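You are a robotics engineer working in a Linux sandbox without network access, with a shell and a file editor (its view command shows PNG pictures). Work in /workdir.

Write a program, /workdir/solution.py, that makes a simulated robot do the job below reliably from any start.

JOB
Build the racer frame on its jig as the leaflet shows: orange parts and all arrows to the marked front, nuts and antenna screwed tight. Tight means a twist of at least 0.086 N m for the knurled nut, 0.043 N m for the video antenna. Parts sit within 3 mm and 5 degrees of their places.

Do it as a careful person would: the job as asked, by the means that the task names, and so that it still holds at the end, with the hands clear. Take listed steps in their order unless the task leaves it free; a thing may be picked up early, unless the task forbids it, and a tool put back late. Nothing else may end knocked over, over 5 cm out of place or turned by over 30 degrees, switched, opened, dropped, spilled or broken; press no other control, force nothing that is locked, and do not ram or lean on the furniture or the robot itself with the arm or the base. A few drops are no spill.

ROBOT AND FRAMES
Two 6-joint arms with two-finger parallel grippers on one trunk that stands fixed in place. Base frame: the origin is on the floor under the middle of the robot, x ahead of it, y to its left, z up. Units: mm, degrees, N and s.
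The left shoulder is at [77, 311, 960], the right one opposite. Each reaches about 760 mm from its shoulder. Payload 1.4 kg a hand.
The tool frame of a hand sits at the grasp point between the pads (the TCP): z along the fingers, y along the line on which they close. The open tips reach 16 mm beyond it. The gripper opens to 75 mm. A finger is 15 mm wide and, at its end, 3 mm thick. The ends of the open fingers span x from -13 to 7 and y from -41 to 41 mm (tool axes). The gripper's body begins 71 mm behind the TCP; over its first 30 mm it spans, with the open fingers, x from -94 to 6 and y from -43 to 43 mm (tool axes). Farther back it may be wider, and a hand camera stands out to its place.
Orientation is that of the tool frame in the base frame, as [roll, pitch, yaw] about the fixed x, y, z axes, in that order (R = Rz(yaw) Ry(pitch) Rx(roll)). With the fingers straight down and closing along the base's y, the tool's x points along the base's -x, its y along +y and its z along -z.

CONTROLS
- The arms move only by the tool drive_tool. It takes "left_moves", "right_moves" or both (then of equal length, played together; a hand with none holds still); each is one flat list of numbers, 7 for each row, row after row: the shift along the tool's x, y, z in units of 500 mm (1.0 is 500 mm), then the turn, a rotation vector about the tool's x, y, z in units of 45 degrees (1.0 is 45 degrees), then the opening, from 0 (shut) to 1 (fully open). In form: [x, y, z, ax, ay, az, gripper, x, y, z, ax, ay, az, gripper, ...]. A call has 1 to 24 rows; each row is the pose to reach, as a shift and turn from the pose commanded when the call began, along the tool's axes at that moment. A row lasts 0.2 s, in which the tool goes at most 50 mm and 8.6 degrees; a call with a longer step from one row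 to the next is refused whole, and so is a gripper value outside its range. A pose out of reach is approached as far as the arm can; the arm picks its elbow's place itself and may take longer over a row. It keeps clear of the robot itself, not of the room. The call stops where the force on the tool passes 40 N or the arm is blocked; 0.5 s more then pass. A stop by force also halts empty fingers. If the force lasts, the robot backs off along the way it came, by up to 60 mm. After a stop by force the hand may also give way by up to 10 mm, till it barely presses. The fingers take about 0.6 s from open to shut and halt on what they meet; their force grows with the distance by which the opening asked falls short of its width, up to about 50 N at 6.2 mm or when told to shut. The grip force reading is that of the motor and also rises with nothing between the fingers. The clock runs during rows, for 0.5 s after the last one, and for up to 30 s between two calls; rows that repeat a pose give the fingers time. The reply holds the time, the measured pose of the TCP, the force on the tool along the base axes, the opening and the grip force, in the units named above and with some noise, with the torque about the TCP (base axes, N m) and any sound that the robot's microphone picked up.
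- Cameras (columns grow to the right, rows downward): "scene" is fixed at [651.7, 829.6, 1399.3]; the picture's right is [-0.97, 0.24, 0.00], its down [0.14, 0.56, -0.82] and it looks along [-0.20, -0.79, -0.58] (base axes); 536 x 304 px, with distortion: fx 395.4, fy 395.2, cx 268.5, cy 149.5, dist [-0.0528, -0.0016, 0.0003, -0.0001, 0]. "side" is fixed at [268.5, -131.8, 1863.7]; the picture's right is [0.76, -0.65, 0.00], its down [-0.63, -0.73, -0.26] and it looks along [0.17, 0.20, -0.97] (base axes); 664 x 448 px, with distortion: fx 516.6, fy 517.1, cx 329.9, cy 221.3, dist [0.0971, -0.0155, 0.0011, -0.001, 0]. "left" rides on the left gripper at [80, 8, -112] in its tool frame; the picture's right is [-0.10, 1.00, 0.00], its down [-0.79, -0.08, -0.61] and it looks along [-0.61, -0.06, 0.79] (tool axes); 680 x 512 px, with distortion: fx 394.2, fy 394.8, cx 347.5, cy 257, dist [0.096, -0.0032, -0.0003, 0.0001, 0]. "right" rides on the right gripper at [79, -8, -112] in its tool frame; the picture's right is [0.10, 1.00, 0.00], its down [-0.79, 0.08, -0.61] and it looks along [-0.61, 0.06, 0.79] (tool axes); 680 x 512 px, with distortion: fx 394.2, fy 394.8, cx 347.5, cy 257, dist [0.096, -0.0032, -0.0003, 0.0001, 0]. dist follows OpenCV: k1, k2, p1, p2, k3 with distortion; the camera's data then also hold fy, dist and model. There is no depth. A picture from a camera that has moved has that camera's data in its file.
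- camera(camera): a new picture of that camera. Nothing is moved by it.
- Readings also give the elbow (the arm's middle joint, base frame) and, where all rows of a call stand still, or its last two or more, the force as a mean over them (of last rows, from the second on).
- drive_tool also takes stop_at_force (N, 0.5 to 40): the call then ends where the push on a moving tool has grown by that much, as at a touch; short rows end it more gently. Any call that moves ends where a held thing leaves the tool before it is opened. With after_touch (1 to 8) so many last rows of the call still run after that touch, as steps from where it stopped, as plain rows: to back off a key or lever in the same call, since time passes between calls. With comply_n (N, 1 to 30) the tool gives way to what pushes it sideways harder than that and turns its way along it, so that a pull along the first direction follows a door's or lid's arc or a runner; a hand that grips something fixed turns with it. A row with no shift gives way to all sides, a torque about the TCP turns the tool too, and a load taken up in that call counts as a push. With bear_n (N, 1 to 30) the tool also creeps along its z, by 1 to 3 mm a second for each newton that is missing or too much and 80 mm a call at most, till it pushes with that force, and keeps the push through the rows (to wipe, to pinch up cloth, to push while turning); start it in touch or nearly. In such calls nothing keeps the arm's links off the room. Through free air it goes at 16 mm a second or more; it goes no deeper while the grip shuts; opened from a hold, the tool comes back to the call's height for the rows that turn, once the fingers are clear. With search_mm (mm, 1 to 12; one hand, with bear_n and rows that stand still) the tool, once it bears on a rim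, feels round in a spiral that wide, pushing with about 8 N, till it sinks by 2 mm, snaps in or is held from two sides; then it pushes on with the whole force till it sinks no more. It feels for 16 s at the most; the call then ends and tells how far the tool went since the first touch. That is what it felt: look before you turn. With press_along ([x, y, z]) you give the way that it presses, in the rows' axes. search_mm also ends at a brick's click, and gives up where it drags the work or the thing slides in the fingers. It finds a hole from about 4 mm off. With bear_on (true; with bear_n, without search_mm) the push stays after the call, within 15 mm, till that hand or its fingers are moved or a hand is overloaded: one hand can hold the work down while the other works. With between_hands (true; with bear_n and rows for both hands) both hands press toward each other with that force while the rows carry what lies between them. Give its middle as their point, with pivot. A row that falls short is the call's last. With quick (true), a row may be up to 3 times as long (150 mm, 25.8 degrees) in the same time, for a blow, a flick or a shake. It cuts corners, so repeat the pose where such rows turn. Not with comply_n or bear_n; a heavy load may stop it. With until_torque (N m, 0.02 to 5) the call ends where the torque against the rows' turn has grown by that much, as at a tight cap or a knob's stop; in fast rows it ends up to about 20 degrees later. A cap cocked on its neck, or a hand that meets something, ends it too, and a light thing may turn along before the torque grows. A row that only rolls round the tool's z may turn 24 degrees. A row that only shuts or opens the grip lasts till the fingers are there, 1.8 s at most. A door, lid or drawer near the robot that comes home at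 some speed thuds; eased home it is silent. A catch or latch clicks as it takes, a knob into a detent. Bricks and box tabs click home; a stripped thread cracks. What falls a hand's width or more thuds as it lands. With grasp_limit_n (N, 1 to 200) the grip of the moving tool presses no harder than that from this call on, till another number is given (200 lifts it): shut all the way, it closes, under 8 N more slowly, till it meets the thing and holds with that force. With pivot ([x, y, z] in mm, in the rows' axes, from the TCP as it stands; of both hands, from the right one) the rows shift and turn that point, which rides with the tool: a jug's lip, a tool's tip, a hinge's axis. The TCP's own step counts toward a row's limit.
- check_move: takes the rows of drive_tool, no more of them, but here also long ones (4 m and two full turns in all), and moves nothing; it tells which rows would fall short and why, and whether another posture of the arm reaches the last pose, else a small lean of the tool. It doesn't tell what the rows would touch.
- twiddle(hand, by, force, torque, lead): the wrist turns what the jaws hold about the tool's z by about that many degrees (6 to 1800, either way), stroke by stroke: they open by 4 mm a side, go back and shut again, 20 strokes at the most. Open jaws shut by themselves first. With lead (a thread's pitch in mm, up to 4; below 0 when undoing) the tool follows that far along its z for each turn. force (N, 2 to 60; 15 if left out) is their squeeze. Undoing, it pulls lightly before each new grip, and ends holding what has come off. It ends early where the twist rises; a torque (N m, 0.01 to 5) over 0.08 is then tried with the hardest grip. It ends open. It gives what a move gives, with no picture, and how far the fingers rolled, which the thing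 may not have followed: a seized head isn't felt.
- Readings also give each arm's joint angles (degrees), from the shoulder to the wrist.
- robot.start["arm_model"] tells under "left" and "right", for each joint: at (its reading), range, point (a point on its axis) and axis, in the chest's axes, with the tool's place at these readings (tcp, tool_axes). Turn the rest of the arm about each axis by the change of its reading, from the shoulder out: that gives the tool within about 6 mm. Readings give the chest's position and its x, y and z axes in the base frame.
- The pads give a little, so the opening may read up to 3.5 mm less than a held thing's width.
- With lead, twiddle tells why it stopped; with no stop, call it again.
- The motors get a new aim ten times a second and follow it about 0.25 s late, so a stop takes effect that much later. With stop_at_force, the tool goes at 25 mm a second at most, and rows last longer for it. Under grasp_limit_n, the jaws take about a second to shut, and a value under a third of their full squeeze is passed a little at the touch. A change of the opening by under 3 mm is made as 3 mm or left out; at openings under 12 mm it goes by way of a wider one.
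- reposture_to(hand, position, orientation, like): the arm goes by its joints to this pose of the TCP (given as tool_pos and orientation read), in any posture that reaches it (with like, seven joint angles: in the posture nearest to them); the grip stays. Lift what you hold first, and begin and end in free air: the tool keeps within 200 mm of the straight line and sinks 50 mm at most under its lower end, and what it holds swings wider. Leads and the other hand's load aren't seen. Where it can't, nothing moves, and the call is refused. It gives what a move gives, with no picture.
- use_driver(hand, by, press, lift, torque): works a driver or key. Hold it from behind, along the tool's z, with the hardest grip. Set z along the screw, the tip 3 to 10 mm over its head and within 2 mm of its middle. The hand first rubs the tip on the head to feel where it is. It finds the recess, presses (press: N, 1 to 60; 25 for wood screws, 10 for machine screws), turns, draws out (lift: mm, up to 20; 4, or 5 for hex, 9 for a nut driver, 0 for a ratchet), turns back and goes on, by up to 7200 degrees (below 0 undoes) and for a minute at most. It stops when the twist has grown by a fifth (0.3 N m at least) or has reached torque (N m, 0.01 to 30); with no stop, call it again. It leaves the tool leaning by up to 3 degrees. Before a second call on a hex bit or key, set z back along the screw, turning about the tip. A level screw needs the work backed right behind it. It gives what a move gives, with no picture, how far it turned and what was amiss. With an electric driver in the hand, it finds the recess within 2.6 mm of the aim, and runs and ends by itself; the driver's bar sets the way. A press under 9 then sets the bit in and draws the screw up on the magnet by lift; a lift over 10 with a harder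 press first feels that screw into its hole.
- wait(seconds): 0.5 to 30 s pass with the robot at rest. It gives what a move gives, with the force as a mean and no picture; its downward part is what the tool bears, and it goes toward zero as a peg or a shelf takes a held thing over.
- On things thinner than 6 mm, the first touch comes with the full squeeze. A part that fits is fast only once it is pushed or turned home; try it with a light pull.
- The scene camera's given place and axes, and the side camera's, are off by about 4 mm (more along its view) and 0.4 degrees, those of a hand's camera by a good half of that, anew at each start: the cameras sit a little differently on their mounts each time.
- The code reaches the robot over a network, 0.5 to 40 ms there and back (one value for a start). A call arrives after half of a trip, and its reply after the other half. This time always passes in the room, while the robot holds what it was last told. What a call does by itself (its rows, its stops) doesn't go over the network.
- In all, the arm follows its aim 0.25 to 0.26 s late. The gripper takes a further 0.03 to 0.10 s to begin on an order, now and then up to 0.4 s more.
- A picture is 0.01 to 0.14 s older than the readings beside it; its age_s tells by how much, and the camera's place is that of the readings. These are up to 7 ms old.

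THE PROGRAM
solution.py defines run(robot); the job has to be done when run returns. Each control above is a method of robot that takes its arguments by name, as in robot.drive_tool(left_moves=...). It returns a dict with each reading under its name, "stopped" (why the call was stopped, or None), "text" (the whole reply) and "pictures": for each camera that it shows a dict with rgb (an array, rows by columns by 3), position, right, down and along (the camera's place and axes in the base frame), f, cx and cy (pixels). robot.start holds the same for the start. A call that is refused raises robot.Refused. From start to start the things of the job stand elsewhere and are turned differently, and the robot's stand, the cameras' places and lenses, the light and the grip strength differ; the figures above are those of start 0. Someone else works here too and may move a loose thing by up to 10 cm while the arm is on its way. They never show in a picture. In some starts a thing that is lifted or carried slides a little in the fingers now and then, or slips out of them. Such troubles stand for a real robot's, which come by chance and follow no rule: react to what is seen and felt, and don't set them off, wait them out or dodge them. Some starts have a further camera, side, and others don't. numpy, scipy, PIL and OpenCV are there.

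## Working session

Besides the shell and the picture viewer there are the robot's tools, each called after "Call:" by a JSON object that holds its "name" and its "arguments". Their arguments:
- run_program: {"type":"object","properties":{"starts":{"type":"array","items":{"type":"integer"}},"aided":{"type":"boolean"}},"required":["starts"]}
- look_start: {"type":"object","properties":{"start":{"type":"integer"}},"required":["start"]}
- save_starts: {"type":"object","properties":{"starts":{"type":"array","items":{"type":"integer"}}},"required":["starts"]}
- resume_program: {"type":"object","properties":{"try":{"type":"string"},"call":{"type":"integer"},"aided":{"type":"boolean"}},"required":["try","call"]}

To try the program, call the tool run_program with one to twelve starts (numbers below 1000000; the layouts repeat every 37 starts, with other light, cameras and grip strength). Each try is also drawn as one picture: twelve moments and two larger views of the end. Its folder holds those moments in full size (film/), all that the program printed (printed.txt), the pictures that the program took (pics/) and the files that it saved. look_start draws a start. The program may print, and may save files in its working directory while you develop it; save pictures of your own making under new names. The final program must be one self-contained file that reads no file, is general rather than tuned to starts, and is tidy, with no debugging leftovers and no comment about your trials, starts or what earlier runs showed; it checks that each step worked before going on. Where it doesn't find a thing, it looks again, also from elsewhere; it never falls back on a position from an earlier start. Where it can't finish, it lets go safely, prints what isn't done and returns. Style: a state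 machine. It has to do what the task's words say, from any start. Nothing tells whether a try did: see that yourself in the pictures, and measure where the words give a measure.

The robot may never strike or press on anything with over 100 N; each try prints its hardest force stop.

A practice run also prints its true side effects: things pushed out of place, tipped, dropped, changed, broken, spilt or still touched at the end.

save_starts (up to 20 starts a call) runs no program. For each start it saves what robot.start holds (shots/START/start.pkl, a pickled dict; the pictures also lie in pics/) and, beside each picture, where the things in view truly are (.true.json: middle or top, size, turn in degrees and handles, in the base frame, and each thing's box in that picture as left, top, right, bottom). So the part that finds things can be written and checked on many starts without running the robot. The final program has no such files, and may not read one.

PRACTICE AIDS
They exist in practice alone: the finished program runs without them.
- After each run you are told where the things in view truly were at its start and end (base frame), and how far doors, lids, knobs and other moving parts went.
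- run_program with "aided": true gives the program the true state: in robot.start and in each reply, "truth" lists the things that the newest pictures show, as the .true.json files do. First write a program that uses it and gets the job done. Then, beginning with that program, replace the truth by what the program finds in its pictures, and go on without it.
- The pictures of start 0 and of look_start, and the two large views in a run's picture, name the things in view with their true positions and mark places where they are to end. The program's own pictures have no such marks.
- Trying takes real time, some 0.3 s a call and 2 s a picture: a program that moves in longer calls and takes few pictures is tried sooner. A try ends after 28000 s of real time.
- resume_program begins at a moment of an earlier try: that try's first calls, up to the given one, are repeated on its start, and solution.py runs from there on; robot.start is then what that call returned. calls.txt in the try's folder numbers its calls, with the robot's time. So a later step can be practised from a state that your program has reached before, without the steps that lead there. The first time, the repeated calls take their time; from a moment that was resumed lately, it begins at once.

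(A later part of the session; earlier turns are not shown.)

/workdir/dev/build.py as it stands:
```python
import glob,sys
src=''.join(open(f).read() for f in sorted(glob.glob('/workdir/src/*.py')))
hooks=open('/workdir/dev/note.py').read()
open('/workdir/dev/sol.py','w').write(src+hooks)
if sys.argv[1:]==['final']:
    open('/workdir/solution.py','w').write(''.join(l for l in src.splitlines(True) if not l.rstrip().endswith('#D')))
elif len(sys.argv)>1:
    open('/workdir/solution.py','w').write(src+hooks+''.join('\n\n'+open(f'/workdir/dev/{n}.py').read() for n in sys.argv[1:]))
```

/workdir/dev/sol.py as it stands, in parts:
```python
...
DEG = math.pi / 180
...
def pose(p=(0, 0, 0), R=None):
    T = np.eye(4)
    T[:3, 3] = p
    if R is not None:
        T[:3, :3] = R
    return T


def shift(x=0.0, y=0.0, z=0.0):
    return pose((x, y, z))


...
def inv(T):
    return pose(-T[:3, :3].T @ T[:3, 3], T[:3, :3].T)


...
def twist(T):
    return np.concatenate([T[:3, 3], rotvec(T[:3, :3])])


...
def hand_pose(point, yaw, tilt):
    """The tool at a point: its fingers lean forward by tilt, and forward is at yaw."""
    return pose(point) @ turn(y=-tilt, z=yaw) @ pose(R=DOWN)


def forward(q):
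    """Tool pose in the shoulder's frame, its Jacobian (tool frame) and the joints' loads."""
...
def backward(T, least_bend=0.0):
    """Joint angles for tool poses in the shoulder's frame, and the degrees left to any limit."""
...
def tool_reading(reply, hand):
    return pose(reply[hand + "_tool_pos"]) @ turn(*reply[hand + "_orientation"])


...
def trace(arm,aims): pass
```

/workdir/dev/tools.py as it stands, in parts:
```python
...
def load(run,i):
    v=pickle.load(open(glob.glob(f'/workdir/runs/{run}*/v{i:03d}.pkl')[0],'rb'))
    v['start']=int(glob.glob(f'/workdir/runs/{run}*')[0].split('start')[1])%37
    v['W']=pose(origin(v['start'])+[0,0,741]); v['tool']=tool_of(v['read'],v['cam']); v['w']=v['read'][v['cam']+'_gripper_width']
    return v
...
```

```bash
cd /workdir/dev && cat > t27.py <<'E'
import json,sys,numpy as np
np.set_printoptions(precision=2,suppress=True,linewidth=220,sign=' ',floatmode='fixed')
D=180/np.pi
rows=[json.loads(l) for l in open(f'/workdir/runs/{sys.argv[1]}/trace.txt')]
prev=None
for c,h,aims,q,F,Tq,t,held in rows:
    aims=np.array(aims)*D;q=np.array(q)*D
    if int(sys.argv[2])<=c<=int(sys.argv[3]): print(c,len(aims)-1,'daim',aims[-1]-aims[0],'dq',q-prev,'err',q-aims[-1])
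    prev=q
print(q)
E
python3 t27.py 012_start21 26 53;python3 t27.py 012_start0 140 175
```

```text
26 20 daim [-35.83   4.16 -16.80 -12.59  20.83  80.93] dq [-35.75   3.31 -16.30 -12.38  20.69  80.92] err [ 0.00 -0.24  0.55  0.19 -0.08 -0.08]
28 3 daim [-0.08  0.63  0.38 -1.60  0.20  0.17] dq [-0.03  0.76 -0.07 -1.40  0.04  0.05] err [ 0.05 -0.11  0.10  0.39 -0.23 -0.20]
29 2 daim [-0.07  0.00 -0.20 -0.07  0.29  0.08] dq [-0.06  0.05 -0.11 -0.19  0.43  0.34] err [ 0.06 -0.06  0.19  0.27 -0.09  0.06]
30 2 daim [-0.00  0.30  0.49 -0.79  0.00  0.00] dq [-0.01  0.08  0.25 -0.53 -0.02  0.01] err [ 0.06 -0.29 -0.04  0.52 -0.11  0.07]
31 2 daim [-0.03  0.12  0.04 -0.11 -0.00 -0.16] dq [ 0.03  0.07  0.20 -0.27 -0.01 -0.03] err [ 0.12 -0.34  0.12  0.37 -0.12  0.20]
33 2 daim [-0.01  0.02  0.09 -0.20 -0.00  0.07] dq [-0.07  0.15  0.14 -0.19  0.04  0.06] err [ 0.06 -0.21  0.17  0.38 -0.08  0.20]
34 2 daim [-0.01 -0.02 -0.13  0.06 -0.02 -0.14] dq [ 0.02 -0.00 -0.02  0.02 -0.01 -0.01] err [ 0.08 -0.20  0.28  0.34 -0.07  0.32]
35 2 daim [-0.02 -0.02 -0.12  0.05 -0.01 -0.13] dq [-0.06 -0.05  0.05 -0.29 -0.01 -0.39] err [ 0.03 -0.23  0.44  0.00 -0.07  0.06]
37 2 daim [-0.06 -0.09  0.16 -0.16  0.08  0.04] dq [-0.01  0.02 -0.03  0.01  0.00  0.01] err [ 0.08 -0.12  0.26  0.18 -0.15  0.03]
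39 2 daim [-0.01  0.00  0.04 -0.09  0.02  0.02] dq [ 0.00  0.00  0.00  0.00  0.00  0.00] err [ 0.09 -0.12  0.22  0.27 -0.17  0.00]
41 1 daim [-0.01  0.15  0.22 -0.39  0.03  0.01] dq [ 0.01  0.03  0.02 -0.15 -0.01 -0.01] err [ 0.11 -0.24  0.01  0.51 -0.22 -0.01]
42 1 daim [-0.01  0.09  0.30 -0.39  0.00  0.01] dq [-0.02  0.04 -0.05 -0.09 -0.00  0.02] err [ 0.10 -0.29 -0.35  0.81 -0.22  0.01]
43 1 daim [ 0.00  0.05  0.38 -0.43 -0.00 -0.00] dq [-0.04 -0.07  0.34 -0.77  0.03 -0.03] err [ 0.05 -0.41 -0.39  0.47 -0.19 -0.02]
44 1 daim [ 0.01 -0.07  0.61 -0.53 -0.00 -0.01] dq [-0.03  0.23  0.29 -0.63  0.00  0.03] err [ 0.01 -0.11 -0.70  0.38 -0.18  0.02]
45 1 daim [ 0.02 -0.10  0.66 -0.56 -0.01 -0.02] dq [ 0.03 -0.11  1.15 -0.72 -0.08 -0.04] err [ 0.02 -0.12 -0.22  0.22 -0.26 -0.00]
47 1 daim [-0.06 -0.01  1.04 -1.15  0.58  0.97] dq [-0.05  0.16  1.35 -1.07  0.52  0.57] err [ 0.03  0.04  0.09  0.30 -0.32 -0.41]
48 1 daim [ 0.00  0.53  0.06 -0.60 -0.00 -0.00] dq [-0.05  0.54 -0.38 -0.16  0.02  0.05] err [-0.02  0.05 -0.35  0.73 -0.29 -0.36]
49 1 daim [ 0.02  0.45  0.22 -0.67 -0.01 -0.01] dq [ 0.19  0.44  0.02 -0.45 -0.04 -0.09] err [ 0.16  0.04 -0.55  0.95 -0.33 -0.43]
50 1 daim [-0.04  0.42  0.27 -0.70  0.02  0.04] dq [-0.13  0.36  0.15 -0.72  0.09  0.03] err [ 0.08 -0.02 -0.67  0.92 -0.25 -0.44]
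51 1 daim [-0.01  0.35  0.41 -0.76  0.01  0.01] dq [-0.04  0.19  0.90 -1.11  0.10  0.22] err [ 0.05 -0.18 -0.18  0.58 -0.16 -0.23]
52 1 daim [-0.01  0.45  0.23 -0.68  0.00  0.00] dq [-0.00  0.33 -0.03 -0.61  0.02  0.10] err [ 0.05 -0.29 -0.43  0.64 -0.14 -0.13]
53 1 daim [-0.01  0.34  0.44 -0.78  0.00  0.00] dq [-0.06 -0.02  0.48 -1.17  0.07  0.08] err [ 0.00 -0.65 -0.39  0.26 -0.07 -0.06]
[-31.97  34.03  95.38  40.11  -6.44  -4.99]
140 2 daim [ 0.04 -0.02 -0.08 -0.12  0.11  0.22] dq [ 0.16  0.04 -1.02  1.09 -0.05 -0.01] err [-0.03  0.39 -0.70  1.01 -0.19 -0.26]
141 2 daim [-0.07 -0.04  0.63 -0.88  0.15  0.22] dq [-0.03  0.03  0.18 -0.45  0.12  0.56] err [ 0.01  0.47 -1.15  1.44 -0.22  0.08]
142 2 daim [-0.05 -0.07  0.50 -0.57  0.06 -0.17] dq [-0.04 -0.11  1.40 -1.63  0.14 -0.08] err [ 0.02  0.43 -0.25  0.37 -0.14  0.17]
143 2 daim [-0.02  0.00 -0.46  0.57 -0.03 -0.11] dq [-0.04 -0.02  0.02 -0.01  0.03  0.02] err [ 0.00  0.41  0.23 -0.20 -0.08  0.30]
144 2 daim [ 0.00  0.02 -0.49  0.58 -0.05 -0.13] dq [ 0.12 -0.06 -0.41  1.04 -0.22 -0.45] err [ 0.12  0.33  0.31  0.26 -0.25 -0.02]
146 1 daim [ 0.15 -0.17  1.02 -1.56 -0.48  0.31] dq [-0.13 -0.16  0.85 -1.54  0.08  0.22] err [-0.16  0.34  0.14  0.27  0.30 -0.11]
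147 1 daim [ 0.04  0.14  0.19 -0.32 -0.03 -0.03] dq [ 0.13  0.15 -0.03 -0.21 -0.04  0.00] err [-0.07  0.34 -0.08  0.39  0.29 -0.08]
148 1 daim [-0.00  0.09  0.29 -0.38  0.00  0.00] dq [ 0.10 -0.19  0.61 -0.73 -0.04  0.01] err [ 0.04  0.05  0.25  0.04  0.25 -0.07]
149 1 daim [-0.04  0.08  0.31 -0.40  0.03  0.02] dq [-0.26  0.02 -0.05 -0.09  0.13  0.07] err [-0.19 -0.01 -0.12  0.35  0.35 -0.02]
151 4 daim [-0.03 -1.18 -0.46  1.24 -0.20  0.15] dq [ 0.03 -0.12 -1.54  2.10 -0.10  0.06] err [-0.13  1.04 -1.19  1.20  0.45 -0.12]
152 2 daim [-0.00  0.36  0.35 -0.71  0.00  0.00] dq [-0.01 -0.11  1.07 -1.07 -0.01  0.03] err [-0.14  0.58 -0.47  0.84  0.43 -0.09]
153 2 daim [ 0.16 -0.03  0.24 -0.33 -0.44  0.12] dq [ 0.20  0.00  0.61 -0.68 -0.72  0.02] err [-0.10  0.61 -0.10  0.50  0.15 -0.19]
154 2 daim [ 0.02 -0.03 -0.19  0.15  0.06  0.10] dq [-0.11  0.02 -0.04  0.12  0.02 -0.02] err [-0.22  0.65  0.05  0.47  0.12 -0.31]
155 2 daim [ 0.09 -0.04 -0.17  0.07  0.05  0.11] dq [ 0.10 -0.01 -0.27  0.13  0.17  0.39] err [-0.22  0.68 -0.04  0.53  0.24 -0.03]
157 2 daim [ 0.19 -0.17  0.45 -0.44 -0.19  0.14] dq [ 0.16  0.05 -0.22  0.28 -0.07  0.06] err [-0.25  0.90 -0.72  1.26  0.36 -0.11]
159 2 daim [ 0.20 -0.06  0.24 -0.29 -0.17  0.06] dq [ 0.22 -0.08  0.42 -0.92 -0.33  0.17] err [-0.24  0.88 -0.54  0.63  0.20  0.00]
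160 2 daim [ 0.04 -0.18  0.37 -0.09 -0.05 -0.19] dq [ 0.08 -0.35  0.95 -0.18  0.00 -0.14] err [-0.20  0.71  0.04  0.54  0.25  0.05]
161 2 daim [-0.02  0.07 -0.30  0.03 -0.05 -0.09] dq [-0.01  0.01  0.02 -0.22 -0.12  0.05] err [-0.20  0.65  0.36  0.29  0.18  0.18]
162 2 daim [-0.01  0.06 -0.31  0.19  0.04 -0.12] dq [ 0.01 -0.05 -0.46  0.19  0.06  0.01] err [-0.18  0.54  0.21  0.30  0.20  0.31]
163 2 daim [-0.01  0.09  0.03  0.04 -0.00 -0.13] dq [ 0.06 -0.00 -0.17  0.09 -0.14 -0.07] err [-0.11  0.45  0.00  0.35  0.06  0.37]
164 2 daim [-0.06  0.09  0.15 -0.02  0.10 -0.08] dq [-0.03 -0.03 -0.13  0.34  0.23 -0.26] err [-0.08  0.34 -0.28  0.71  0.18  0.19]
166 2 daim [-0.06  0.02  0.45 -0.47 -0.20  0.05] dq [-0.10  0.11  0.38 -0.47 -0.09 -0.00] err [-0.12  0.42 -0.35  0.71  0.29  0.13]
168 1 daim [-0.11  0.14  0.28 -0.48  0.00  0.03] dq [-0.15 -0.02  0.07 -0.28  0.12  0.03] err [-0.16  0.26 -0.56  0.91  0.40  0.12]
169 1 daim [ 0.00  0.08  0.32 -0.40 -0.00 -0.00] dq [ 0.33  0.11  0.09 -0.23 -0.42 -0.07] err [ 0.17  0.30 -0.79  1.08 -0.02  0.05]
170 1 daim [-0.08  0.07  0.34 -0.42  0.06  0.05] dq [-0.37 -0.05  0.53 -0.47 -0.06  0.10] err [-0.12  0.18 -0.61  1.04 -0.14  0.09]
171 1 daim [ 0.06  0.16  0.15 -0.30 -0.04 -0.04] dq [ 0.02  0.05  0.09 -0.46  0.06 -0.05] err [-0.15  0.06 -0.66  0.88 -0.03  0.08]
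173 4 daim [-0.17 -1.27 -0.44  1.61  0.10  0.09] dq [-0.02 -0.41  0.30  0.93  0.08  0.05] err [ 0.00  0.92  0.07  0.20 -0.06  0.04]
174 2 daim [-0.05 -0.20 -0.51  0.44  0.14  0.13] dq [ 0.05 -0.21 -1.32  1.35 -0.15 -0.04] err [ 0.10  0.92 -0.74  1.10 -0.34 -0.13]
175 2 daim [-0.00  0.36  0.35 -0.72  0.00  0.00] dq [-0.07  0.13  0.31 -0.37  0.17  0.02] err [ 0.04  0.69 -0.78  1.45 -0.18 -0.11]
[-26.67  60.79  62.37   0.70 -14.78  -9.78]
```

```bash
cd /workdir/dev && cat > t28.py <<'E'
import pickle,numpy as np
np.set_printoptions(precision=2,suppress=True,linewidth=220,sign=' ',floatmode='fixed')
D=180/np.pi
log=pickle.load(open('/workdir/runs/009_start0/log.pkl','rb'))
k=0
for i,(tag,qs,q,t,st,F) in enumerate(log):
    if tag=='creep':
        if log[i-1][0]!='creep': q0=log[i-1][2];a0=qs[-1];print('---',q0*D)
        print('aim',(qs[-1]-q0)*D,'q',(q-q0)*D)
        k+=1
        if k>=46: break
E
python3 t28.py
```

```text
--- [-5.23 36.39 80.66 53.07 -1.54 -9.35]
aim [-0.03 -0.03  0.12  0.01 -0.01 -0.06] q [-0.10 -0.01  0.02 -0.12  0.06 -0.10]
aim [ 0.04  0.04 -0.00  0.13  0.11  0.06] q [ 0.13 -0.01  0.27 -0.37  0.06 -0.12]
aim [ 0.12  0.11 -0.12  0.25  0.23  0.18] q [ 0.23  0.28 -0.26  0.17  0.14  0.07]
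aim [ 0.19  0.19 -0.24  0.37  0.35  0.30] q [ 0.22  0.32 -0.34  0.20  0.15  0.08]
aim [ 0.26  0.26 -0.36  0.49  0.47  0.42] q [ 0.24  0.28 -0.24  0.15  0.14  0.05]
aim [ 0.33  0.33 -0.48  0.61  0.59  0.54] q [ 0.33  0.35 -0.31  0.46  0.65  0.35]
aim [ 0.40  0.40 -0.60  0.73  0.71  0.66] q [ 0.36  0.35 -0.30  0.47  0.58  0.52]
aim [ 0.48  0.47 -0.72  0.85  0.83  0.78] q [ 0.52  0.35 -0.32  0.49  0.57  0.46]
aim [ 0.55  0.55 -0.84  0.97  0.95  0.90] q [ 0.60  0.41 -0.43  0.53  0.61  0.68]
aim [ 0.62  0.62 -0.96  1.09  1.07  1.02] q [ 0.53  0.43 -0.66  0.96  1.19  0.94]
aim [ 0.69  0.69 -1.08  1.21  1.19  1.14] q [ 0.62  0.59 -0.95  0.99  1.16  0.85]
aim [ 0.76  0.76 -1.20  1.33  1.31  1.26] q [ 0.69  0.62 -1.06  1.08  1.16  0.87]
aim [ 0.84  0.83 -1.32  1.45  1.43  1.38] q [ 0.79  0.99 -1.78  1.74  1.12  0.97]
aim [ 0.91  0.91 -1.44  1.57  1.55  1.50] q [ 0.67  0.90 -1.40  1.21  1.41  1.10]
aim [ 0.98  0.98 -1.56  1.69  1.67  1.62] q [ 0.97  1.07 -1.30  1.23  1.50  1.39]
aim [ 0.91  0.91 -1.44  1.57  1.55  1.50] q [ 0.91  0.99 -1.22  1.23  1.51  1.44]
aim [ 0.84  0.83 -1.32  1.45  1.43  1.38] q [ 0.84  0.96 -1.43  1.47  1.51  1.41]
aim [ 0.76  0.76 -1.20  1.33  1.31  1.26] q [ 0.81  0.96 -1.53  1.46  1.48  1.34]
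aim [ 0.69  0.69 -1.08  1.21  1.19  1.14] q [ 0.83  0.93 -1.47  1.41  1.00  0.93]
aim [ 0.62  0.62 -0.96  1.09  1.07  1.02] q [ 0.67  0.94 -1.35  1.26  1.11  0.99]
aim [ 0.55  0.55 -0.84  0.97  0.95  0.90] q [ 0.66  0.94 -1.35  1.26  1.12  1.00]
aim [ 0.48  0.47 -0.72  0.85  0.83  0.78] q [ 0.56  0.66 -0.38  0.38  1.05  0.81]
aim [ 0.40  0.40 -0.60  0.73  0.71  0.66] q [ 0.55  0.70 -0.38  0.33  1.06  0.82]
aim [ 0.33  0.33 -0.48  0.61  0.59  0.54] q [ 0.42  0.70 -0.95  0.97  0.60  0.45]
aim [ 0.26  0.26 -0.36  0.49  0.47  0.42] q [ 0.33  0.76 -1.05  1.00  0.62  0.54]
aim [ 0.19  0.19 -0.24  0.37  0.35  0.30] q [ 0.22  0.43  0.05 -0.08  0.64  0.37]
aim [ 0.12  0.11 -0.12  0.25  0.23  0.18] q [ 0.04  0.44  0.06 -0.10  0.65  0.44]
aim [ 0.04  0.04 -0.00  0.13  0.11  0.06] q [ 0.12  0.12  0.53 -0.36  0.06  0.08]
aim [-0.03 -0.03  0.12  0.01 -0.01 -0.06] q [ 0.05  0.19  0.47 -0.38  0.17  0.14]
aim [-0.10 -0.10  0.24 -0.11 -0.13 -0.18] q [-0.03  0.11  0.50 -0.34  0.17  0.12]
--- [-3.79 49.67 61.89 37.24 -5.87 -9.42]
aim [-0.15  0.11 -0.35 -0.00  0.19  0.19] q [ 0.01 -0.00  0.00 -0.00 -0.01 -0.01]
aim [-0.07  0.18 -0.47  0.12  0.31  0.31] q [ 0.05  0.05 -0.60  0.22  0.13  0.16]
aim [-0.00  0.25 -0.59  0.24  0.43  0.43] q [ 0.08  0.02 -0.54  0.20  0.11  0.13]
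aim [ 0.07  0.32 -0.71  0.36  0.55  0.55] q [ 0.12  0.33 -1.15  0.76  0.40  0.50]
aim [ 0.14  0.40 -0.83  0.48  0.67  0.67] q [ 0.18  0.34 -1.24  0.74  0.35  0.46]
aim [ 0.21  0.47 -0.95  0.60  0.79  0.79] q [ 0.23  0.48 -1.49  1.02  0.51  0.66]
aim [ 0.29  0.54 -1.07  0.72  0.91  0.91] q [ 0.23  0.48 -1.50  1.04  0.51  0.66]
aim [ 0.36  0.61 -1.19  0.84  1.03  1.03] q [ 0.22  0.55 -1.55  1.17  0.80  0.90]
aim [ 0.43  0.68 -1.31  0.96  1.15  1.15] q [ 0.39  0.54 -1.37  1.13  0.68  0.83]
aim [ 0.50  0.76 -1.43  1.08  1.27  1.27] q [ 0.48  0.42 -0.81  0.68  0.74  0.93]
aim [ 0.57  0.83 -1.55  1.20  1.39  1.39] q [ 0.66  0.51 -0.94  0.94  1.30  1.27]
aim [ 0.65  0.90 -1.67  1.32  1.51  1.51] q [ 0.65  0.54 -0.81  0.86  1.52  1.62]
aim [ 0.72  0.97 -1.79  1.44  1.63  1.63] q [ 0.68  0.54 -0.81  0.85  1.50  1.59]
aim [ 0.79  1.04 -1.91  1.56  1.75  1.75] q [ 0.71  0.52 -0.90  1.05  1.65  1.81]
aim [ 0.86  1.12 -2.03  1.68  1.87  1.87] q [ 0.79  0.56 -1.01  1.12  1.66  1.83]
aim [ 0.79  1.04 -1.91  1.56  1.75  1.75] q [ 0.69  0.53 -0.89  1.03  1.66  1.83]
```

```bash
cd /workdir && cat > dev/x_ctl2.py <<'E'
def run(robot):
    import pickle,os
    st=robot.start;h='right';f=open('log.txt','w');np.set_printoptions(precision=2,suppress=True,linewidth=220,sign=' ',floatmode='fixed')
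    S=pose(st['chest position'],np.array(st['chest axes']).T)@shift(60,-300,0)
    cur={'aim':inv(S)@tool_reading(st,h),'q':None}
    def drive(qs,tag,**kw):
        Ts=[forward(q)[0] for q in qs];rows=[]
        for T in Ts:
            d=twist(inv(cur['aim'])@T);rows+=list(d[:3]/500)+list(d[3:]/DEG/45)+[1.0]
        r=robot.drive_tool(right_moves=[float(v) for v in rows],**kw);cur['aim']=Ts[-1];return rep(r,tag)
    def rep(r,tag):
        T=inv(S)@tool_reading(r,h);q=backward(T)[0];qa=backward(cur['aim'])[0]
        if cur['q'] is not None: print(f'{tag:9}','dq',(q-cur['q'])/DEG,'err',(q-qa)/DEG,'dp',T[:3,3]-cur['T'][:3,3],'perr',T[:3,3]-cur['aim'][:3,3],file=f,flush=True)
        cur['q']=q;cur['T']=T;return q
    def line(a,b,n): return [a+(b-a)*(i+1)/n for i in range(n)]
    q=backward(cur['aim'])[0];s=int(os.getcwd().split('start')[1])
    T0=hand_pose((540,0,-70),-10,28);q0=backward(T0)[0];drive(line(q,q0,22),'go');E=np.eye(6)*DEG
    if s==0:
        for i in range(4): drive([q0],'hold')
        for i in range(2): rep(robot.wait(seconds=1),'wait')
        for j in range(5):
            for a in (.5,1.5,.5,0):
                drive([q0+a*E[j]],f'j{j+1} {a}');drive([q0+a*E[j]],' hold')
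    else:
        up=lambda mm:backward(shift(z=mm)@T0)[0]
        for k in range(4):
            for mode in ('v1','v3','j2'):
                drive([up(14),up(8),up(3),q0,q0],'top');drive([q0],' hold')
                drive({'v1':[up(-7)],'v3':line(q0,up(-7),3),'j2':[q0+.75*E[1]]}[mode],mode);drive([backward(cur['aim'])[0]],' hold')
E
python3 dev/build.py x_ctl2
```

```text
(no output)
```

Call:
{"name": "run_program", "arguments": {"starts": [0,1], "aided": true}}

```text
start 0: the program ran to its end; ended at 40 s after 47 calls; force stops 0; side effects: none; picture: runs/013_start0/film.png
truly, at the start (base frame, mm): orange motor arm middle [462.0, 262.0, 769.0], turned -90.0 degrees; orange motor arm middle [590.0, 262.0, 769.0], turned -90.0 degrees; blue motor arm middle [526.0, 262.0, 769.0], turned -90.0 degrees; blue motor arm middle [654.0, 262.0, 769.0], turned -90.0 degrees; arm clamp middle [643.0, -138.0, 750.0], turned -90.0 degrees; speed controller middle [553.0, -138.0, 752.0], turned 0.0 degrees; flight controller middle [553.0, -214.0, 752.0], turned -90.0 degrees; camera cage middle [466.0, -124.0, 756.0], turned -54.0 degrees; tail mount middle [501.0, -339.0, 751.0], turned -81.0 degrees; top plate middle [643.0, -242.0, 751.0], turned -90.0 degrees; knurled nut middle [443.0, 106.0, 746.0], turned -90.0 degrees; knurled nut middle [443.0, 52.0, 746.0], turned -90.0 degrees; knurled nut middle [443.0, -2.0, 746.0], turned -90.0 degrees; knurled nut middle [443.0, -56.0, 746.0], turned -90.0 degrees; video antenna middle [553.0, -275.0, 768.0], turned -90.0 degrees
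truly, at the end (base frame, mm): orange motor arm middle [462.0, 262.0, 769.0], turned -90.0 degrees; orange motor arm middle [590.0, 262.0, 769.0], turned -90.0 degrees; blue motor arm middle [526.0, 262.0, 769.0], turned -90.0 degrees; blue motor arm middle [654.0, 262.0, 769.0], turned -90.0 degrees; arm clamp middle [643.0, -138.0, 750.0], turned -90.0 degrees; speed controller middle [553.0, -138.0, 752.0], turned 0.0 degrees; flight controller middle [553.0, -214.0, 752.0], turned -90.0 degrees; camera cage middle [466.0, -124.0, 756.0], turned -54.0 degrees; tail mount middle [501.0, -339.0, 751.0], turned -81.0 degrees; top plate middle [643.0, -242.0, 751.0], turned -90.0 degrees; knurled nut middle [443.0, 106.0, 746.0], turned -90.0 degrees; knurled nut middle [443.0, 52.0, 746.0], turned -90.0 degrees; knurled nut middle [443.0, -2.0, 746.0], turned -90.0 degrees; knurled nut middle [443.0, -56.0, 746.0], turned -90.0 degrees; video antenna middle [553.0, -275.0, 768.0], turned -90.0 degrees; bottom plate middle [588.0, 25.0, 781.0], turned -90.0 degrees

start 1: the program ran to its end; ended at 52 s after 49 calls; force stops 0; side effects: none; picture: runs/013_start1/film.png
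truly, at the start (base frame, mm): orange motor arm middle [362.0, 162.0, 769.0], turned -90.0 degrees; orange motor arm middle [490.0, 162.0, 769.0], turned -90.0 degrees; blue motor arm middle [426.0, 162.0, 769.0], turned -90.0 degrees; blue motor arm middle [554.0, 162.0, 769.0], turned -90.0 degrees; arm clamp middle [543.0, -238.0, 750.0], turned -90.0 degrees; speed controller middle [453.0, -238.0, 752.0], turned 0.0 degrees; flight controller middle [453.0, -314.0, 752.0], turned -90.0 degrees; camera cage middle [498.0, -439.0, 745.0], turned 173.0 degrees; tail mount middle [347.0, -399.0, 760.0], turned 30.0 degrees; top plate middle [543.0, -342.0, 751.0], turned -90.0 degrees; knurled nut middle [343.0, 6.0, 746.0], turned -90.0 degrees; knurled nut middle [332.0, -33.0, 746.0], turned -58.0 degrees; knurled nut middle [325.0, -121.0, 746.0], turned 19.0 degrees; knurled nut middle [343.0, -156.0, 746.0], turned -90.0 degrees; video antenna middle [453.0, -375.0, 768.0], turned -90.0 degrees; bottom plate middle [488.0, -75.0, 781.0], turned -90.0 degrees
truly, at the end (base frame, mm): orange motor arm middle [362.0, 162.0, 769.0], turned -90.0 degrees; orange motor arm middle [490.0, 162.0, 769.0], turned -90.0 degrees; blue motor arm middle [426.0, 162.0, 769.0], turned -90.0 degrees; blue motor arm middle [554.0, 162.0, 769.0], turned -90.0 degrees; arm clamp middle [543.0, -238.0, 750.0], turned -90.0 degrees; speed controller middle [453.0, -238.0, 752.0], turned 0.0 degrees; flight controller middle [453.0, -314.0, 752.0], turned -90.0 degrees; camera cage middle [498.0, -439.0, 745.0], turned 173.0 degrees; tail mount middle [347.0, -399.0, 760.0], turned 30.0 degrees; top plate middle [543.0, -342.0, 751.0], turned -90.0 degrees; knurled nut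 middle [343.0, 6.0, 746.0], turned -90.0 degrees; knurled nut middle [332.0, -33.0, 746.0], turned -58.0 degrees; knurled nut middle [325.0, -121.0, 746.0], turned 19.0 degrees; knurled nut middle [343.0, -156.0, 746.0], turned -90.0 degrees; video antenna middle [453.0, -375.0, 768.0], turned -90.0 degrees; bottom plate middle [488.0, -75.0, 781.0], turned -90.0 degrees
```

```bash
cd /workdir && cat runs/013_start0/log.txt runs/013_start1/log.txt | sed 's/  */ /g'
```

```text
hold dq [ 0.00 -0.00 -0.04 0.04 0.00 0.00] err [-0.03 0.12 -0.40 0.39 -0.03 0.09] dp [ 0.00 0.00 0.20] perr [-0.02 -0.44 0.70]
hold dq [-0.00 0.03 -0.05 0.02 0.00 0.00] err [-0.03 0.15 -0.45 0.41 -0.03 0.09] dp [ 0.10 -0.00 0.00] perr [ 0.08 -0.44 0.70]
hold dq [ 0.00 0.00 0.00 0.00 0.00 0.00] err [-0.03 0.15 -0.45 0.41 -0.03 0.09] dp [ 0.00 0.00 0.00] perr [ 0.08 -0.44 0.70]
hold dq [ 0.00 -0.00 -0.02 0.02 0.00 0.00] err [-0.03 0.15 -0.47 0.43 -0.03 0.09] dp [ 0.00 0.00 0.10] perr [ 0.08 -0.44 0.80]
wait dq [ 0.00 0.00 0.00 0.00 0.00 0.00] err [-0.03 0.15 -0.47 0.43 -0.03 0.09] dp [ 0.00 0.00 0.00] perr [ 0.08 -0.44 0.80]
wait dq [-0.05 0.09 -0.33 0.12 0.11 0.05] err [-0.08 0.23 -0.80 0.55 0.07 0.14] dp [ 0.80 -0.20 0.90] perr [ 0.88 -0.64 1.70]
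j1 0.5 dq [ 0.42 -0.13 0.36 -0.42 -0.09 -0.09] err [-0.16 0.10 -0.43 0.13 -0.02 0.05] dp [ 0.30 3.80 -0.30] perr [ 1.20 -1.55 1.40]
 hold dq [ 0.00 -0.03 0.07 -0.05 -0.00 -0.00] err [-0.16 0.07 -0.36 0.09 -0.02 0.05] dp [-0.10 0.00 -0.10] perr [ 1.10 -1.55 1.30]
j1 1.5 dq [ 1.03 0.07 -0.19 0.02 -0.03 -0.02] err [-0.13 0.14 -0.55 0.11 -0.05 0.03] dp [ 0.50 9.70 0.40] perr [ 1.77 -1.28 1.70]
 hold dq [ 0.09 0.13 -0.20 0.16 0.02 0.00] err [-0.04 0.27 -0.75 0.27 -0.03 0.03] dp [ 0.00 0.90 -0.30] perr [ 1.77 -0.38 1.40]
j1 0.5 dq [-0.91 -0.11 0.28 -0.08 0.07 0.09] err [ 0.05 0.16 -0.47 0.19 0.04 0.12] dp [-0.60 -8.50 -0.50] perr [ 1.00 0.55 0.90]
 hold dq [ 0.01 0.11 -0.10 0.11 -0.04 -0.11] err [ 0.07 0.27 -0.57 0.30 0.01 0.01] dp [-0.10 0.10 -0.50] perr [ 0.90 0.65 0.40]
j1 0 dq [-0.55 -0.13 0.30 -0.17 0.03 0.05] err [ 0.01 0.14 -0.27 0.13 0.03 0.06] dp [-0.40 -5.20 -0.30] perr [ 0.48 0.16 0.10]
 hold dq [ 0.04 0.15 -0.25 0.22 -0.10 -0.04] err [ 0.05 0.29 -0.52 0.35 -0.07 0.01] dp [ 0.00 0.10 -0.20] perr [ 0.48 0.26 -0.10]
j2 0.5 dq [-0.01 0.27 0.33 -0.11 0.13 0.06] err [ 0.04 0.06 -0.19 0.23 0.07 0.07] dp [-1.30 0.20 -4.20] perr [-0.19 0.47 0.23]
 hold dq [ 0.00 -0.00 -0.04 0.04 0.00 0.00] err [ 0.04 0.06 -0.23 0.27 0.07 0.07] dp [ 0.00 0.00 0.20] perr [-0.19 0.47 0.43]
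j2 1.5 dq [ 0.09 0.34 0.74 -0.67 -0.03 -0.03] err [ 0.13 -0.61 0.51 -0.40 0.04 0.04] dp [-1.00 0.80 -6.40] perr [ 0.19 1.29 3.09]
 hold dq [-0.17 -0.12 0.25 -0.04 0.05 0.05] err [-0.04 -0.73 0.77 -0.44 0.08 0.10] dp [-0.80 -1.50 -0.30] perr [-0.61 -0.21 2.79]
j2 0.5 dq [ 0.05 -0.13 -0.34 0.39 -0.14 -0.04] err [ 0.01 0.15 0.43 -0.05 -0.05 0.06] dp [ 0.10 0.10 2.60] perr [-1.89 -0.13 -3.67]
 hold dq [ 0.00 0.00 0.02 -0.02 0.00 0.00] err [ 0.01 0.15 0.45 -0.07 -0.05 0.06] dp [ 0.00 0.00 -0.10] perr [-1.89 -0.13 -3.77]
j2 0 dq [-0.00 -0.74 0.49 -0.28 0.17 -0.04] err [ 0.01 -0.09 0.93 -0.35 0.11 0.02] dp [ 0.00 0.50 4.30] perr [-2.52 0.36 -4.00]
 hold dq [-0.01 -0.12 0.18 -0.16 -0.01 0.01] err [ 0.00 -0.22 1.11 -0.51 0.10 0.03] dp [-0.00 -0.10 0.30] perr [-2.52 0.26 -3.70]
j3 0.5 dq [ 0.12 -0.16 0.17 -0.01 -0.01 -0.02] err [ 0.12 -0.37 0.78 -0.51 0.09 0.01] dp [-0.50 1.10 0.50] perr [-0.85 1.39 -0.38]
 hold dq [-0.10 0.11 -0.19 0.16 0.06 0.08] err [ 0.02 -0.26 0.59 -0.35 0.15 0.09] dp [-0.00 -0.80 -0.20] perr [-0.85 0.59 -0.58]
j3 1.5 dq [ 0.09 0.01 0.70 0.15 -0.21 0.03] err [ 0.11 -0.25 0.29 -0.20 -0.06 0.12] dp [-3.70 0.10 -4.10] perr [-0.13 0.75 0.91]
 hold dq [-0.03 -0.13 0.18 -0.16 -0.00 0.03] err [ 0.08 -0.38 0.47 -0.36 -0.06 0.16] dp [-0.00 -0.30 0.30] perr [-0.13 0.45 1.21]
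j3 0.5 dq [-0.16 0.37 -1.40 0.40 0.14 -0.07] err [-0.08 -0.01 0.07 0.04 0.07 0.09] dp [ 4.10 -1.00 4.00] perr [-0.45 -0.61 -0.38]
 hold dq [ 0.09 0.07 0.01 0.01 0.06 0.09] err [ 0.01 0.06 0.08 0.05 0.14 0.17] dp [-0.20 1.00 -0.70] perr [-0.65 0.39 -1.08]
j3 0 dq [-0.07 0.05 -0.93 0.38 -0.10 0.01] err [-0.05 0.11 -0.35 0.43 0.04 0.19] dp [ 2.40 -0.90 4.30] perr [-0.42 -0.54 0.40]
 hold dq [ 0.11 0.04 0.00 -0.04 -0.00 -0.01] err [ 0.05 0.15 -0.34 0.39 0.04 0.18] dp [ 0.10 1.00 -0.30] perr [-0.32 0.46 0.10]
j4 0.5 dq [ 0.17 -0.23 0.62 0.23 -0.07 -0.38] err [ 0.22 -0.08 0.28 0.12 -0.03 -0.20] dp [-3.30 1.60 -1.70] perr [-1.58 2.09 -0.97]
 hold dq [-0.14 -0.09 -0.13 0.02 -0.01 0.05] err [ 0.08 -0.17 0.15 0.14 -0.04 -0.14] dp [ 0.60 -1.40 1.50] perr [-0.98 0.69 0.53]
j4 1.5 dq [ 0.10 0.00 0.19 0.58 -0.33 0.02] err [ 0.18 -0.17 0.33 -0.28 -0.37 -0.12] dp [-3.20 -0.10 -1.70] perr [-0.09 0.65 0.03]
 hold dq [-0.01 -0.03 0.06 -0.03 0.00 0.01] err [ 0.17 -0.20 0.39 -0.30 -0.37 -0.11] dp [-0.10 -0.10 0.00] perr [-0.19 0.55 0.03]
j4 0.5 dq [-0.07 0.14 -0.47 -0.32 0.24 -0.06] err [ 0.09 -0.06 -0.08 0.37 -0.13 -0.17] dp [ 3.20 0.10 1.70] perr [-1.08 0.59 0.53]
 hold dq [-0.01 -0.03 0.06 -0.03 0.01 0.01] err [ 0.08 -0.09 -0.03 0.35 -0.13 -0.16] dp [-0.10 -0.10 0.00] perr [-1.18 0.49 0.53]
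j4 0 dq [ 0.13 0.22 -0.34 -0.27 -0.08 0.01] err [ 0.21 0.13 -0.37 0.58 -0.21 -0.15] dp [ 2.30 1.00 0.30] perr [-0.92 1.46 0.20]
 hold dq [-0.11 -0.03 0.06 -0.03 0.00 0.01] err [ 0.10 0.10 -0.31 0.55 -0.20 -0.14] dp [-0.10 -1.00 0.00] perr [-1.02 0.46 0.20]
j5 0.5 dq [-0.19 -0.15 0.23 -0.32 0.86 0.19] err [-0.08 -0.06 -0.08 0.23 0.15 0.05] dp [ 0.50 0.60 0.40] perr [-0.53 -0.39 0.65]
 hold dq [ 0.07 0.00 0.09 -0.07 -0.13 -0.06] err [-0.02 -0.06 0.01 0.16 0.02 -0.02] dp [-0.10 0.30 -0.40] perr [-0.63 -0.09 0.25]
j5 1.5 dq [-0.05 -0.02 0.15 -0.18 0.88 -0.04] err [-0.07 -0.08 0.16 -0.02 -0.09 -0.06] dp [ 0.10 2.10 -0.50] perr [-0.52 -0.90 -0.18]
 hold dq [ 0.13 -0.01 0.03 -0.01 -0.07 0.06] err [ 0.06 -0.09 0.20 -0.03 -0.16 0.00] dp [-0.10 1.00 -0.10] perr [-0.62 0.10 -0.28]
j5 0.5 dq [-0.06 0.11 -0.17 0.25 -0.54 -0.14] err [ 0.01 0.02 0.02 0.22 0.30 -0.14] dp [-0.40 -2.00 -0.30] perr [-1.03 1.01 -0.65]
 hold dq [ 0.01 -0.00 -0.02 0.02 -0.01 -0.01] err [ 0.02 0.02 0.00 0.25 0.29 -0.15] dp [ 0.00 0.10 0.10] perr [-1.03 1.11 -0.55]
j5 0 dq [-0.06 0.03 0.01 -0.05 -0.54 0.14] err [-0.04 0.05 0.01 0.20 0.25 -0.01] dp [ 0.10 -2.20 -0.20] perr [-0.92 0.36 -0.80]
 hold dq [-0.00 -0.13 0.23 -0.21 0.03 0.10] err [-0.04 -0.08 0.24 -0.01 0.28 0.09] dp [ 0.00 0.00 0.10] perr [-0.92 0.36 -0.70]
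top dq [ 0.02 0.11 0.13 0.08 -0.06 -0.04] err [-0.07 -0.23 0.21 -0.03 0.28 -0.03] dp [-1.00 0.00 -1.80] perr [-0.50 0.20 0.90]
 hold dq [ 0.00 0.00 0.00 0.00 0.00 0.00] err [-0.07 -0.23 0.21 -0.03 0.28 -0.03] dp [ 0.00 0.00 0.00] perr [-0.50 0.20 0.90]
v1 dq [ 0.07 0.00 1.30 -1.40 -0.05 -0.06] err [ 0.01 -0.37 0.18 0.06 0.23 -0.08] dp [ 0.00 0.60 -5.60] perr [-0.50 0.80 2.30]
 hold dq [ 0.00 -0.03 0.07 -0.04 -0.00 -0.00] err [ 0.01 -0.40 0.25 0.01 0.23 -0.08] dp [-0.10 0.00 -0.10] perr [-0.60 0.80 2.20]
top dq [-0.14 0.10 -1.74 1.54 0.00 0.04] err [-0.13 -0.15 -0.17 0.08 0.23 -0.04] dp [ 1.20 -1.30 7.00] perr [ 0.60 -0.50 2.20]
 hold dq [ 0.02 -0.01 -0.05 0.05 0.04 0.08] err [-0.11 -0.16 -0.22 0.13 0.27 0.03] dp [ 0.00 0.20 0.30] perr [ 0.60 -0.30 2.50]
v3 dq [ 0.02 0.15 1.43 -1.38 0.02 -0.04] err [-0.09 -0.16 -0.11 0.23 0.29 -0.00] dp [-0.80 0.30 -7.70] perr [-0.20 -0.00 1.80]
 hold dq [ 0.00 -0.00 -0.02 0.02 0.00 0.00] err [-0.09 -0.17 -0.13 0.25 0.29 -0.00] dp [ 0.00 0.00 0.10] perr [-0.20 0.00 1.90]
top dq [ 0.00 -0.01 -1.40 1.53 -0.08 -0.01] err [-0.09 -0.03 -0.20 0.30 0.21 -0.02] dp [-0.10 -0.20 6.10] perr [-0.30 -0.20 1.00]
 hold dq [ 0.00 0.00 0.00 0.00 0.00 0.00] err [-0.09 -0.03 -0.20 0.30 0.21 -0.02] dp [ 0.00 0.00 0.00] perr [-0.30 -0.20 1.00]
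j2 dq [ 0.04 0.26 0.64 -0.69 -0.04 0.04] err [-0.05 -0.52 0.44 -0.39 0.17 0.02] dp [-0.30 0.20 -5.10] perr [ 0.36 0.01 2.70]
 hold dq [ 0.00 -0.00 -0.02 0.02 0.00 0.00] err [-0.05 -0.52 0.42 -0.37 0.17 0.02] dp [ 0.00 0.00 0.10] perr [ 0.36 0.01 2.80]
top dq [ 0.06 -0.27 -0.23 0.10 -0.09 -0.02] err [ 0.01 -0.04 0.20 -0.27 0.08 0.00] dp [ 0.90 0.30 3.60] perr [ 0.30 0.30 -0.40]
 hold dq [ 0.00 0.00 0.00 0.00 0.00 0.00] err [ 0.01 -0.04 0.20 -0.27 0.08 0.00] dp [ 0.00 0.00 0.00] perr [ 0.30 0.30 -0.40]
v1 dq [-0.00 0.16 1.69 -1.63 -0.06 -0.02] err [ 0.01 -0.03 0.55 -0.42 0.01 -0.01] dp [-1.00 -0.20 -8.90] perr [-0.70 0.10 -2.30]
 hold dq [ 0.00 -0.02 0.09 -0.06 -0.00 -0.00] err [ 0.01 -0.06 0.64 -0.48 0.01 -0.01] dp [-0.10 0.00 -0.20] perr [-0.80 0.10 -2.50]
top dq [ 0.03 -0.07 -1.76 1.73 -0.03 -0.02] err [ 0.03 0.02 0.21 -0.23 -0.02 -0.03] dp [ 0.80 0.20 8.40] perr [ 0.00 0.30 -1.10]
 hold dq [ 0.00 0.00 0.04 -0.04 0.00 0.00] err [ 0.03 0.03 0.25 -0.27 -0.02 -0.03] dp [ 0.00 0.00 -0.20] perr [ 0.00 0.30 -1.30]
v3 dq [-0.05 0.08 1.22 -1.41 0.11 0.05] err [-0.02 -0.05 0.14 -0.21 0.09 0.02] dp [ 0.30 -0.20 -5.80] perr [ 0.30 0.10 -0.10]
 hold dq [ 0.00 -0.03 0.05 -0.02 -0.00 -0.00] err [-0.02 -0.07 0.19 -0.23 0.09 0.02] dp [-0.10 0.00 0.00] perr [ 0.20 0.10 -0.10]
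top dq [-0.01 -0.13 -1.13 1.26 0.01 0.01] err [-0.03 -0.06 0.39 -0.45 0.09 0.03] dp [ 0.00 -0.10 6.00] perr [ 0.20 0.00 -1.10]
 hold dq [ 0.00 0.00 0.00 0.00 0.00 0.00] err [-0.03 -0.06 0.39 -0.45 0.09 0.03] dp [ 0.00 0.00 0.00] perr [ 0.20 0.00 -1.10]
j2 dq [-0.17 0.82 -0.82 0.69 0.10 -0.09] err [-0.19 0.01 -0.43 0.25 0.19 -0.06] dp [-0.30 -1.20 -3.70] perr [ 0.86 -1.19 2.00]
 hold dq [ 0.14 -0.00 0.12 -0.21 -0.09 0.06] err [-0.05 0.00 -0.30 0.04 0.11 0.01] dp [ 0.30 1.00 -0.40] perr [ 1.16 -0.19 1.60]
top dq [ 0.11 -0.34 -0.11 0.18 -0.20 -0.07] err [ 0.05 0.42 -0.41 0.22 -0.09 -0.07] dp [ 0.20 0.50 3.50] perr [ 0.40 0.30 -1.70]
 hold dq [-0.02 0.04 0.09 -0.04 0.07 0.10] err [ 0.03 0.45 -0.32 0.18 -0.02 0.04] dp [-0.30 -0.10 -0.80] perr [ 0.10 0.20 -2.50]
v1 dq [-0.00 0.06 1.16 -1.22 -0.04 -0.09] err [ 0.03 0.37 -0.49 0.44 -0.06 -0.05] dp [-0.20 -0.10 -5.60] perr [-0.10 0.10 -1.10]
 hold dq [ 0.02 -0.06 0.11 -0.15 -0.02 -0.01] err [ 0.04 0.31 -0.38 0.29 -0.09 -0.06] dp [ 0.20 0.10 0.10] perr [ 0.10 0.20 -1.00]
top dq [-0.01 -0.15 -1.27 1.50 0.07 0.09] err [ 0.03 0.31 -0.32 0.32 -0.02 0.04] dp [-0.40 0.00 6.60] perr [-0.30 0.20 -1.40]
 hold dq [ 0.00 0.00 0.00 0.00 0.00 0.00] err [ 0.03 0.31 -0.32 0.32 -0.02 0.04] dp [ 0.00 0.00 0.00] perr [-0.30 0.20 -1.40]
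v3 dq [ 0.00 -0.03 1.59 -1.65 -0.06 -0.08] err [ 0.03 0.13 -0.07 0.15 -0.08 -0.05] dp [-0.20 -0.10 -6.60] perr [-0.50 0.10 -1.00]
 hold dq [ 0.00 0.00 0.00 0.00 0.00 0.00] err [ 0.03 0.13 -0.07 0.15 -0.08 -0.05] dp [ 0.00 0.00 0.00] perr [-0.50 0.10 -1.00]
top dq [-0.05 0.03 -2.13 1.78 0.07 0.07] err [-0.02 0.31 -0.87 0.45 -0.01 0.03] dp [ 2.00 -0.30 9.50] perr [ 1.50 -0.20 1.50]
 hold dq [-0.01 -0.00 0.00 -0.00 0.01 0.01] err [-0.03 0.31 -0.87 0.45 -0.00 0.04] dp [ 0.00 -0.10 0.00] perr [ 1.50 -0.30 1.50]
j2 dq [-0.11 0.23 0.82 -0.67 0.17 -0.03] err [-0.14 -0.21 -0.04 -0.22 0.16 0.01] dp [-1.10 -0.50 -5.90] perr [ 1.36 -0.79 2.40]
 hold dq [ 0.01 0.10 -0.11 0.11 0.01 -0.01] err [-0.13 -0.11 -0.15 -0.11 0.18 -0.01] dp [-0.10 0.10 -0.40] perr [ 1.26 -0.69 2.00]
top dq [ 0.17 -0.34 0.29 -0.13 -0.17 -0.05] err [ 0.04 0.30 0.14 -0.23 0.01 -0.06] dp [-0.30 1.20 1.60] perr [ 0.00 0.50 -3.20]
 hold dq [ 0.00 0.00 0.00 0.00 0.00 0.00] err [ 0.04 0.30 0.14 -0.23 0.01 -0.06] dp [ 0.00 0.00 0.00] perr [ 0.00 0.50 -3.20]
v1 dq [ 0.05 0.00 0.89 -1.20 0.07 0.08] err [ 0.09 0.15 -0.31 0.04 0.09 0.02] dp [ 1.00 0.60 -3.50] perr [ 1.00 1.10 0.30]
 hold dq [ 0.00 0.07 -0.02 0.07 -0.13 -0.10] err [ 0.09 0.22 -0.33 0.11 -0.04 -0.08] dp [-0.30 -0.30 -0.60] perr [ 0.70 0.80 -0.30]
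top dq [-0.10 -0.16 -1.51 1.54 0.13 0.10] err [-0.01 0.21 -0.51 0.18 0.08 0.01] dp [ 0.50 -0.60 8.00] perr [ 1.20 0.20 0.70]
 hold dq [ 0.00 0.00 0.00 0.00 0.00 0.00] err [-0.01 0.21 -0.51 0.18 0.08 0.01] dp [ 0.00 0.00 0.00] perr [ 1.20 0.20 0.70]
v3 dq [ 0.03 0.09 1.89 -1.77 -0.08 -0.05] err [ 0.03 0.16 0.05 -0.11 0.00 -0.03] dp [-1.20 0.10 -9.30] perr [-0.00 0.30 -1.60]
 hold dq [-0.01 0.09 -0.15 0.15 0.02 -0.00] err [ 0.02 0.25 -0.09 0.04 0.02 -0.04] dp [-0.10 0.00 -0.20] perr [-0.10 0.30 -1.80]
top dq [-0.02 -0.30 -0.95 1.25 0.01 0.02] err [-0.00 0.10 0.29 -0.19 0.03 -0.02] dp [-0.50 -0.20 6.50] perr [-0.60 0.10 -2.30]
 hold dq [ 0.00 0.00 0.00 0.00 0.00 0.00] err [-0.00 0.10 0.29 -0.19 0.03 -0.02] dp [ 0.00 0.00 0.00] perr [-0.60 0.10 -2.30]
j2 dq [-0.00 0.32 -0.14 0.04 -0.16 -0.02] err [-0.00 -0.33 0.15 -0.15 -0.13 -0.03] dp [ 0.00 -0.50 -2.20] perr [ 0.36 -0.39 2.30]
 hold dq [ 0.02 -0.13 0.16 -0.13 -0.02 -0.01] err [ 0.01 -0.45 0.32 -0.28 -0.15 -0.04] dp [ 0.00 0.10 0.40] perr [ 0.36 -0.29 2.70]
```

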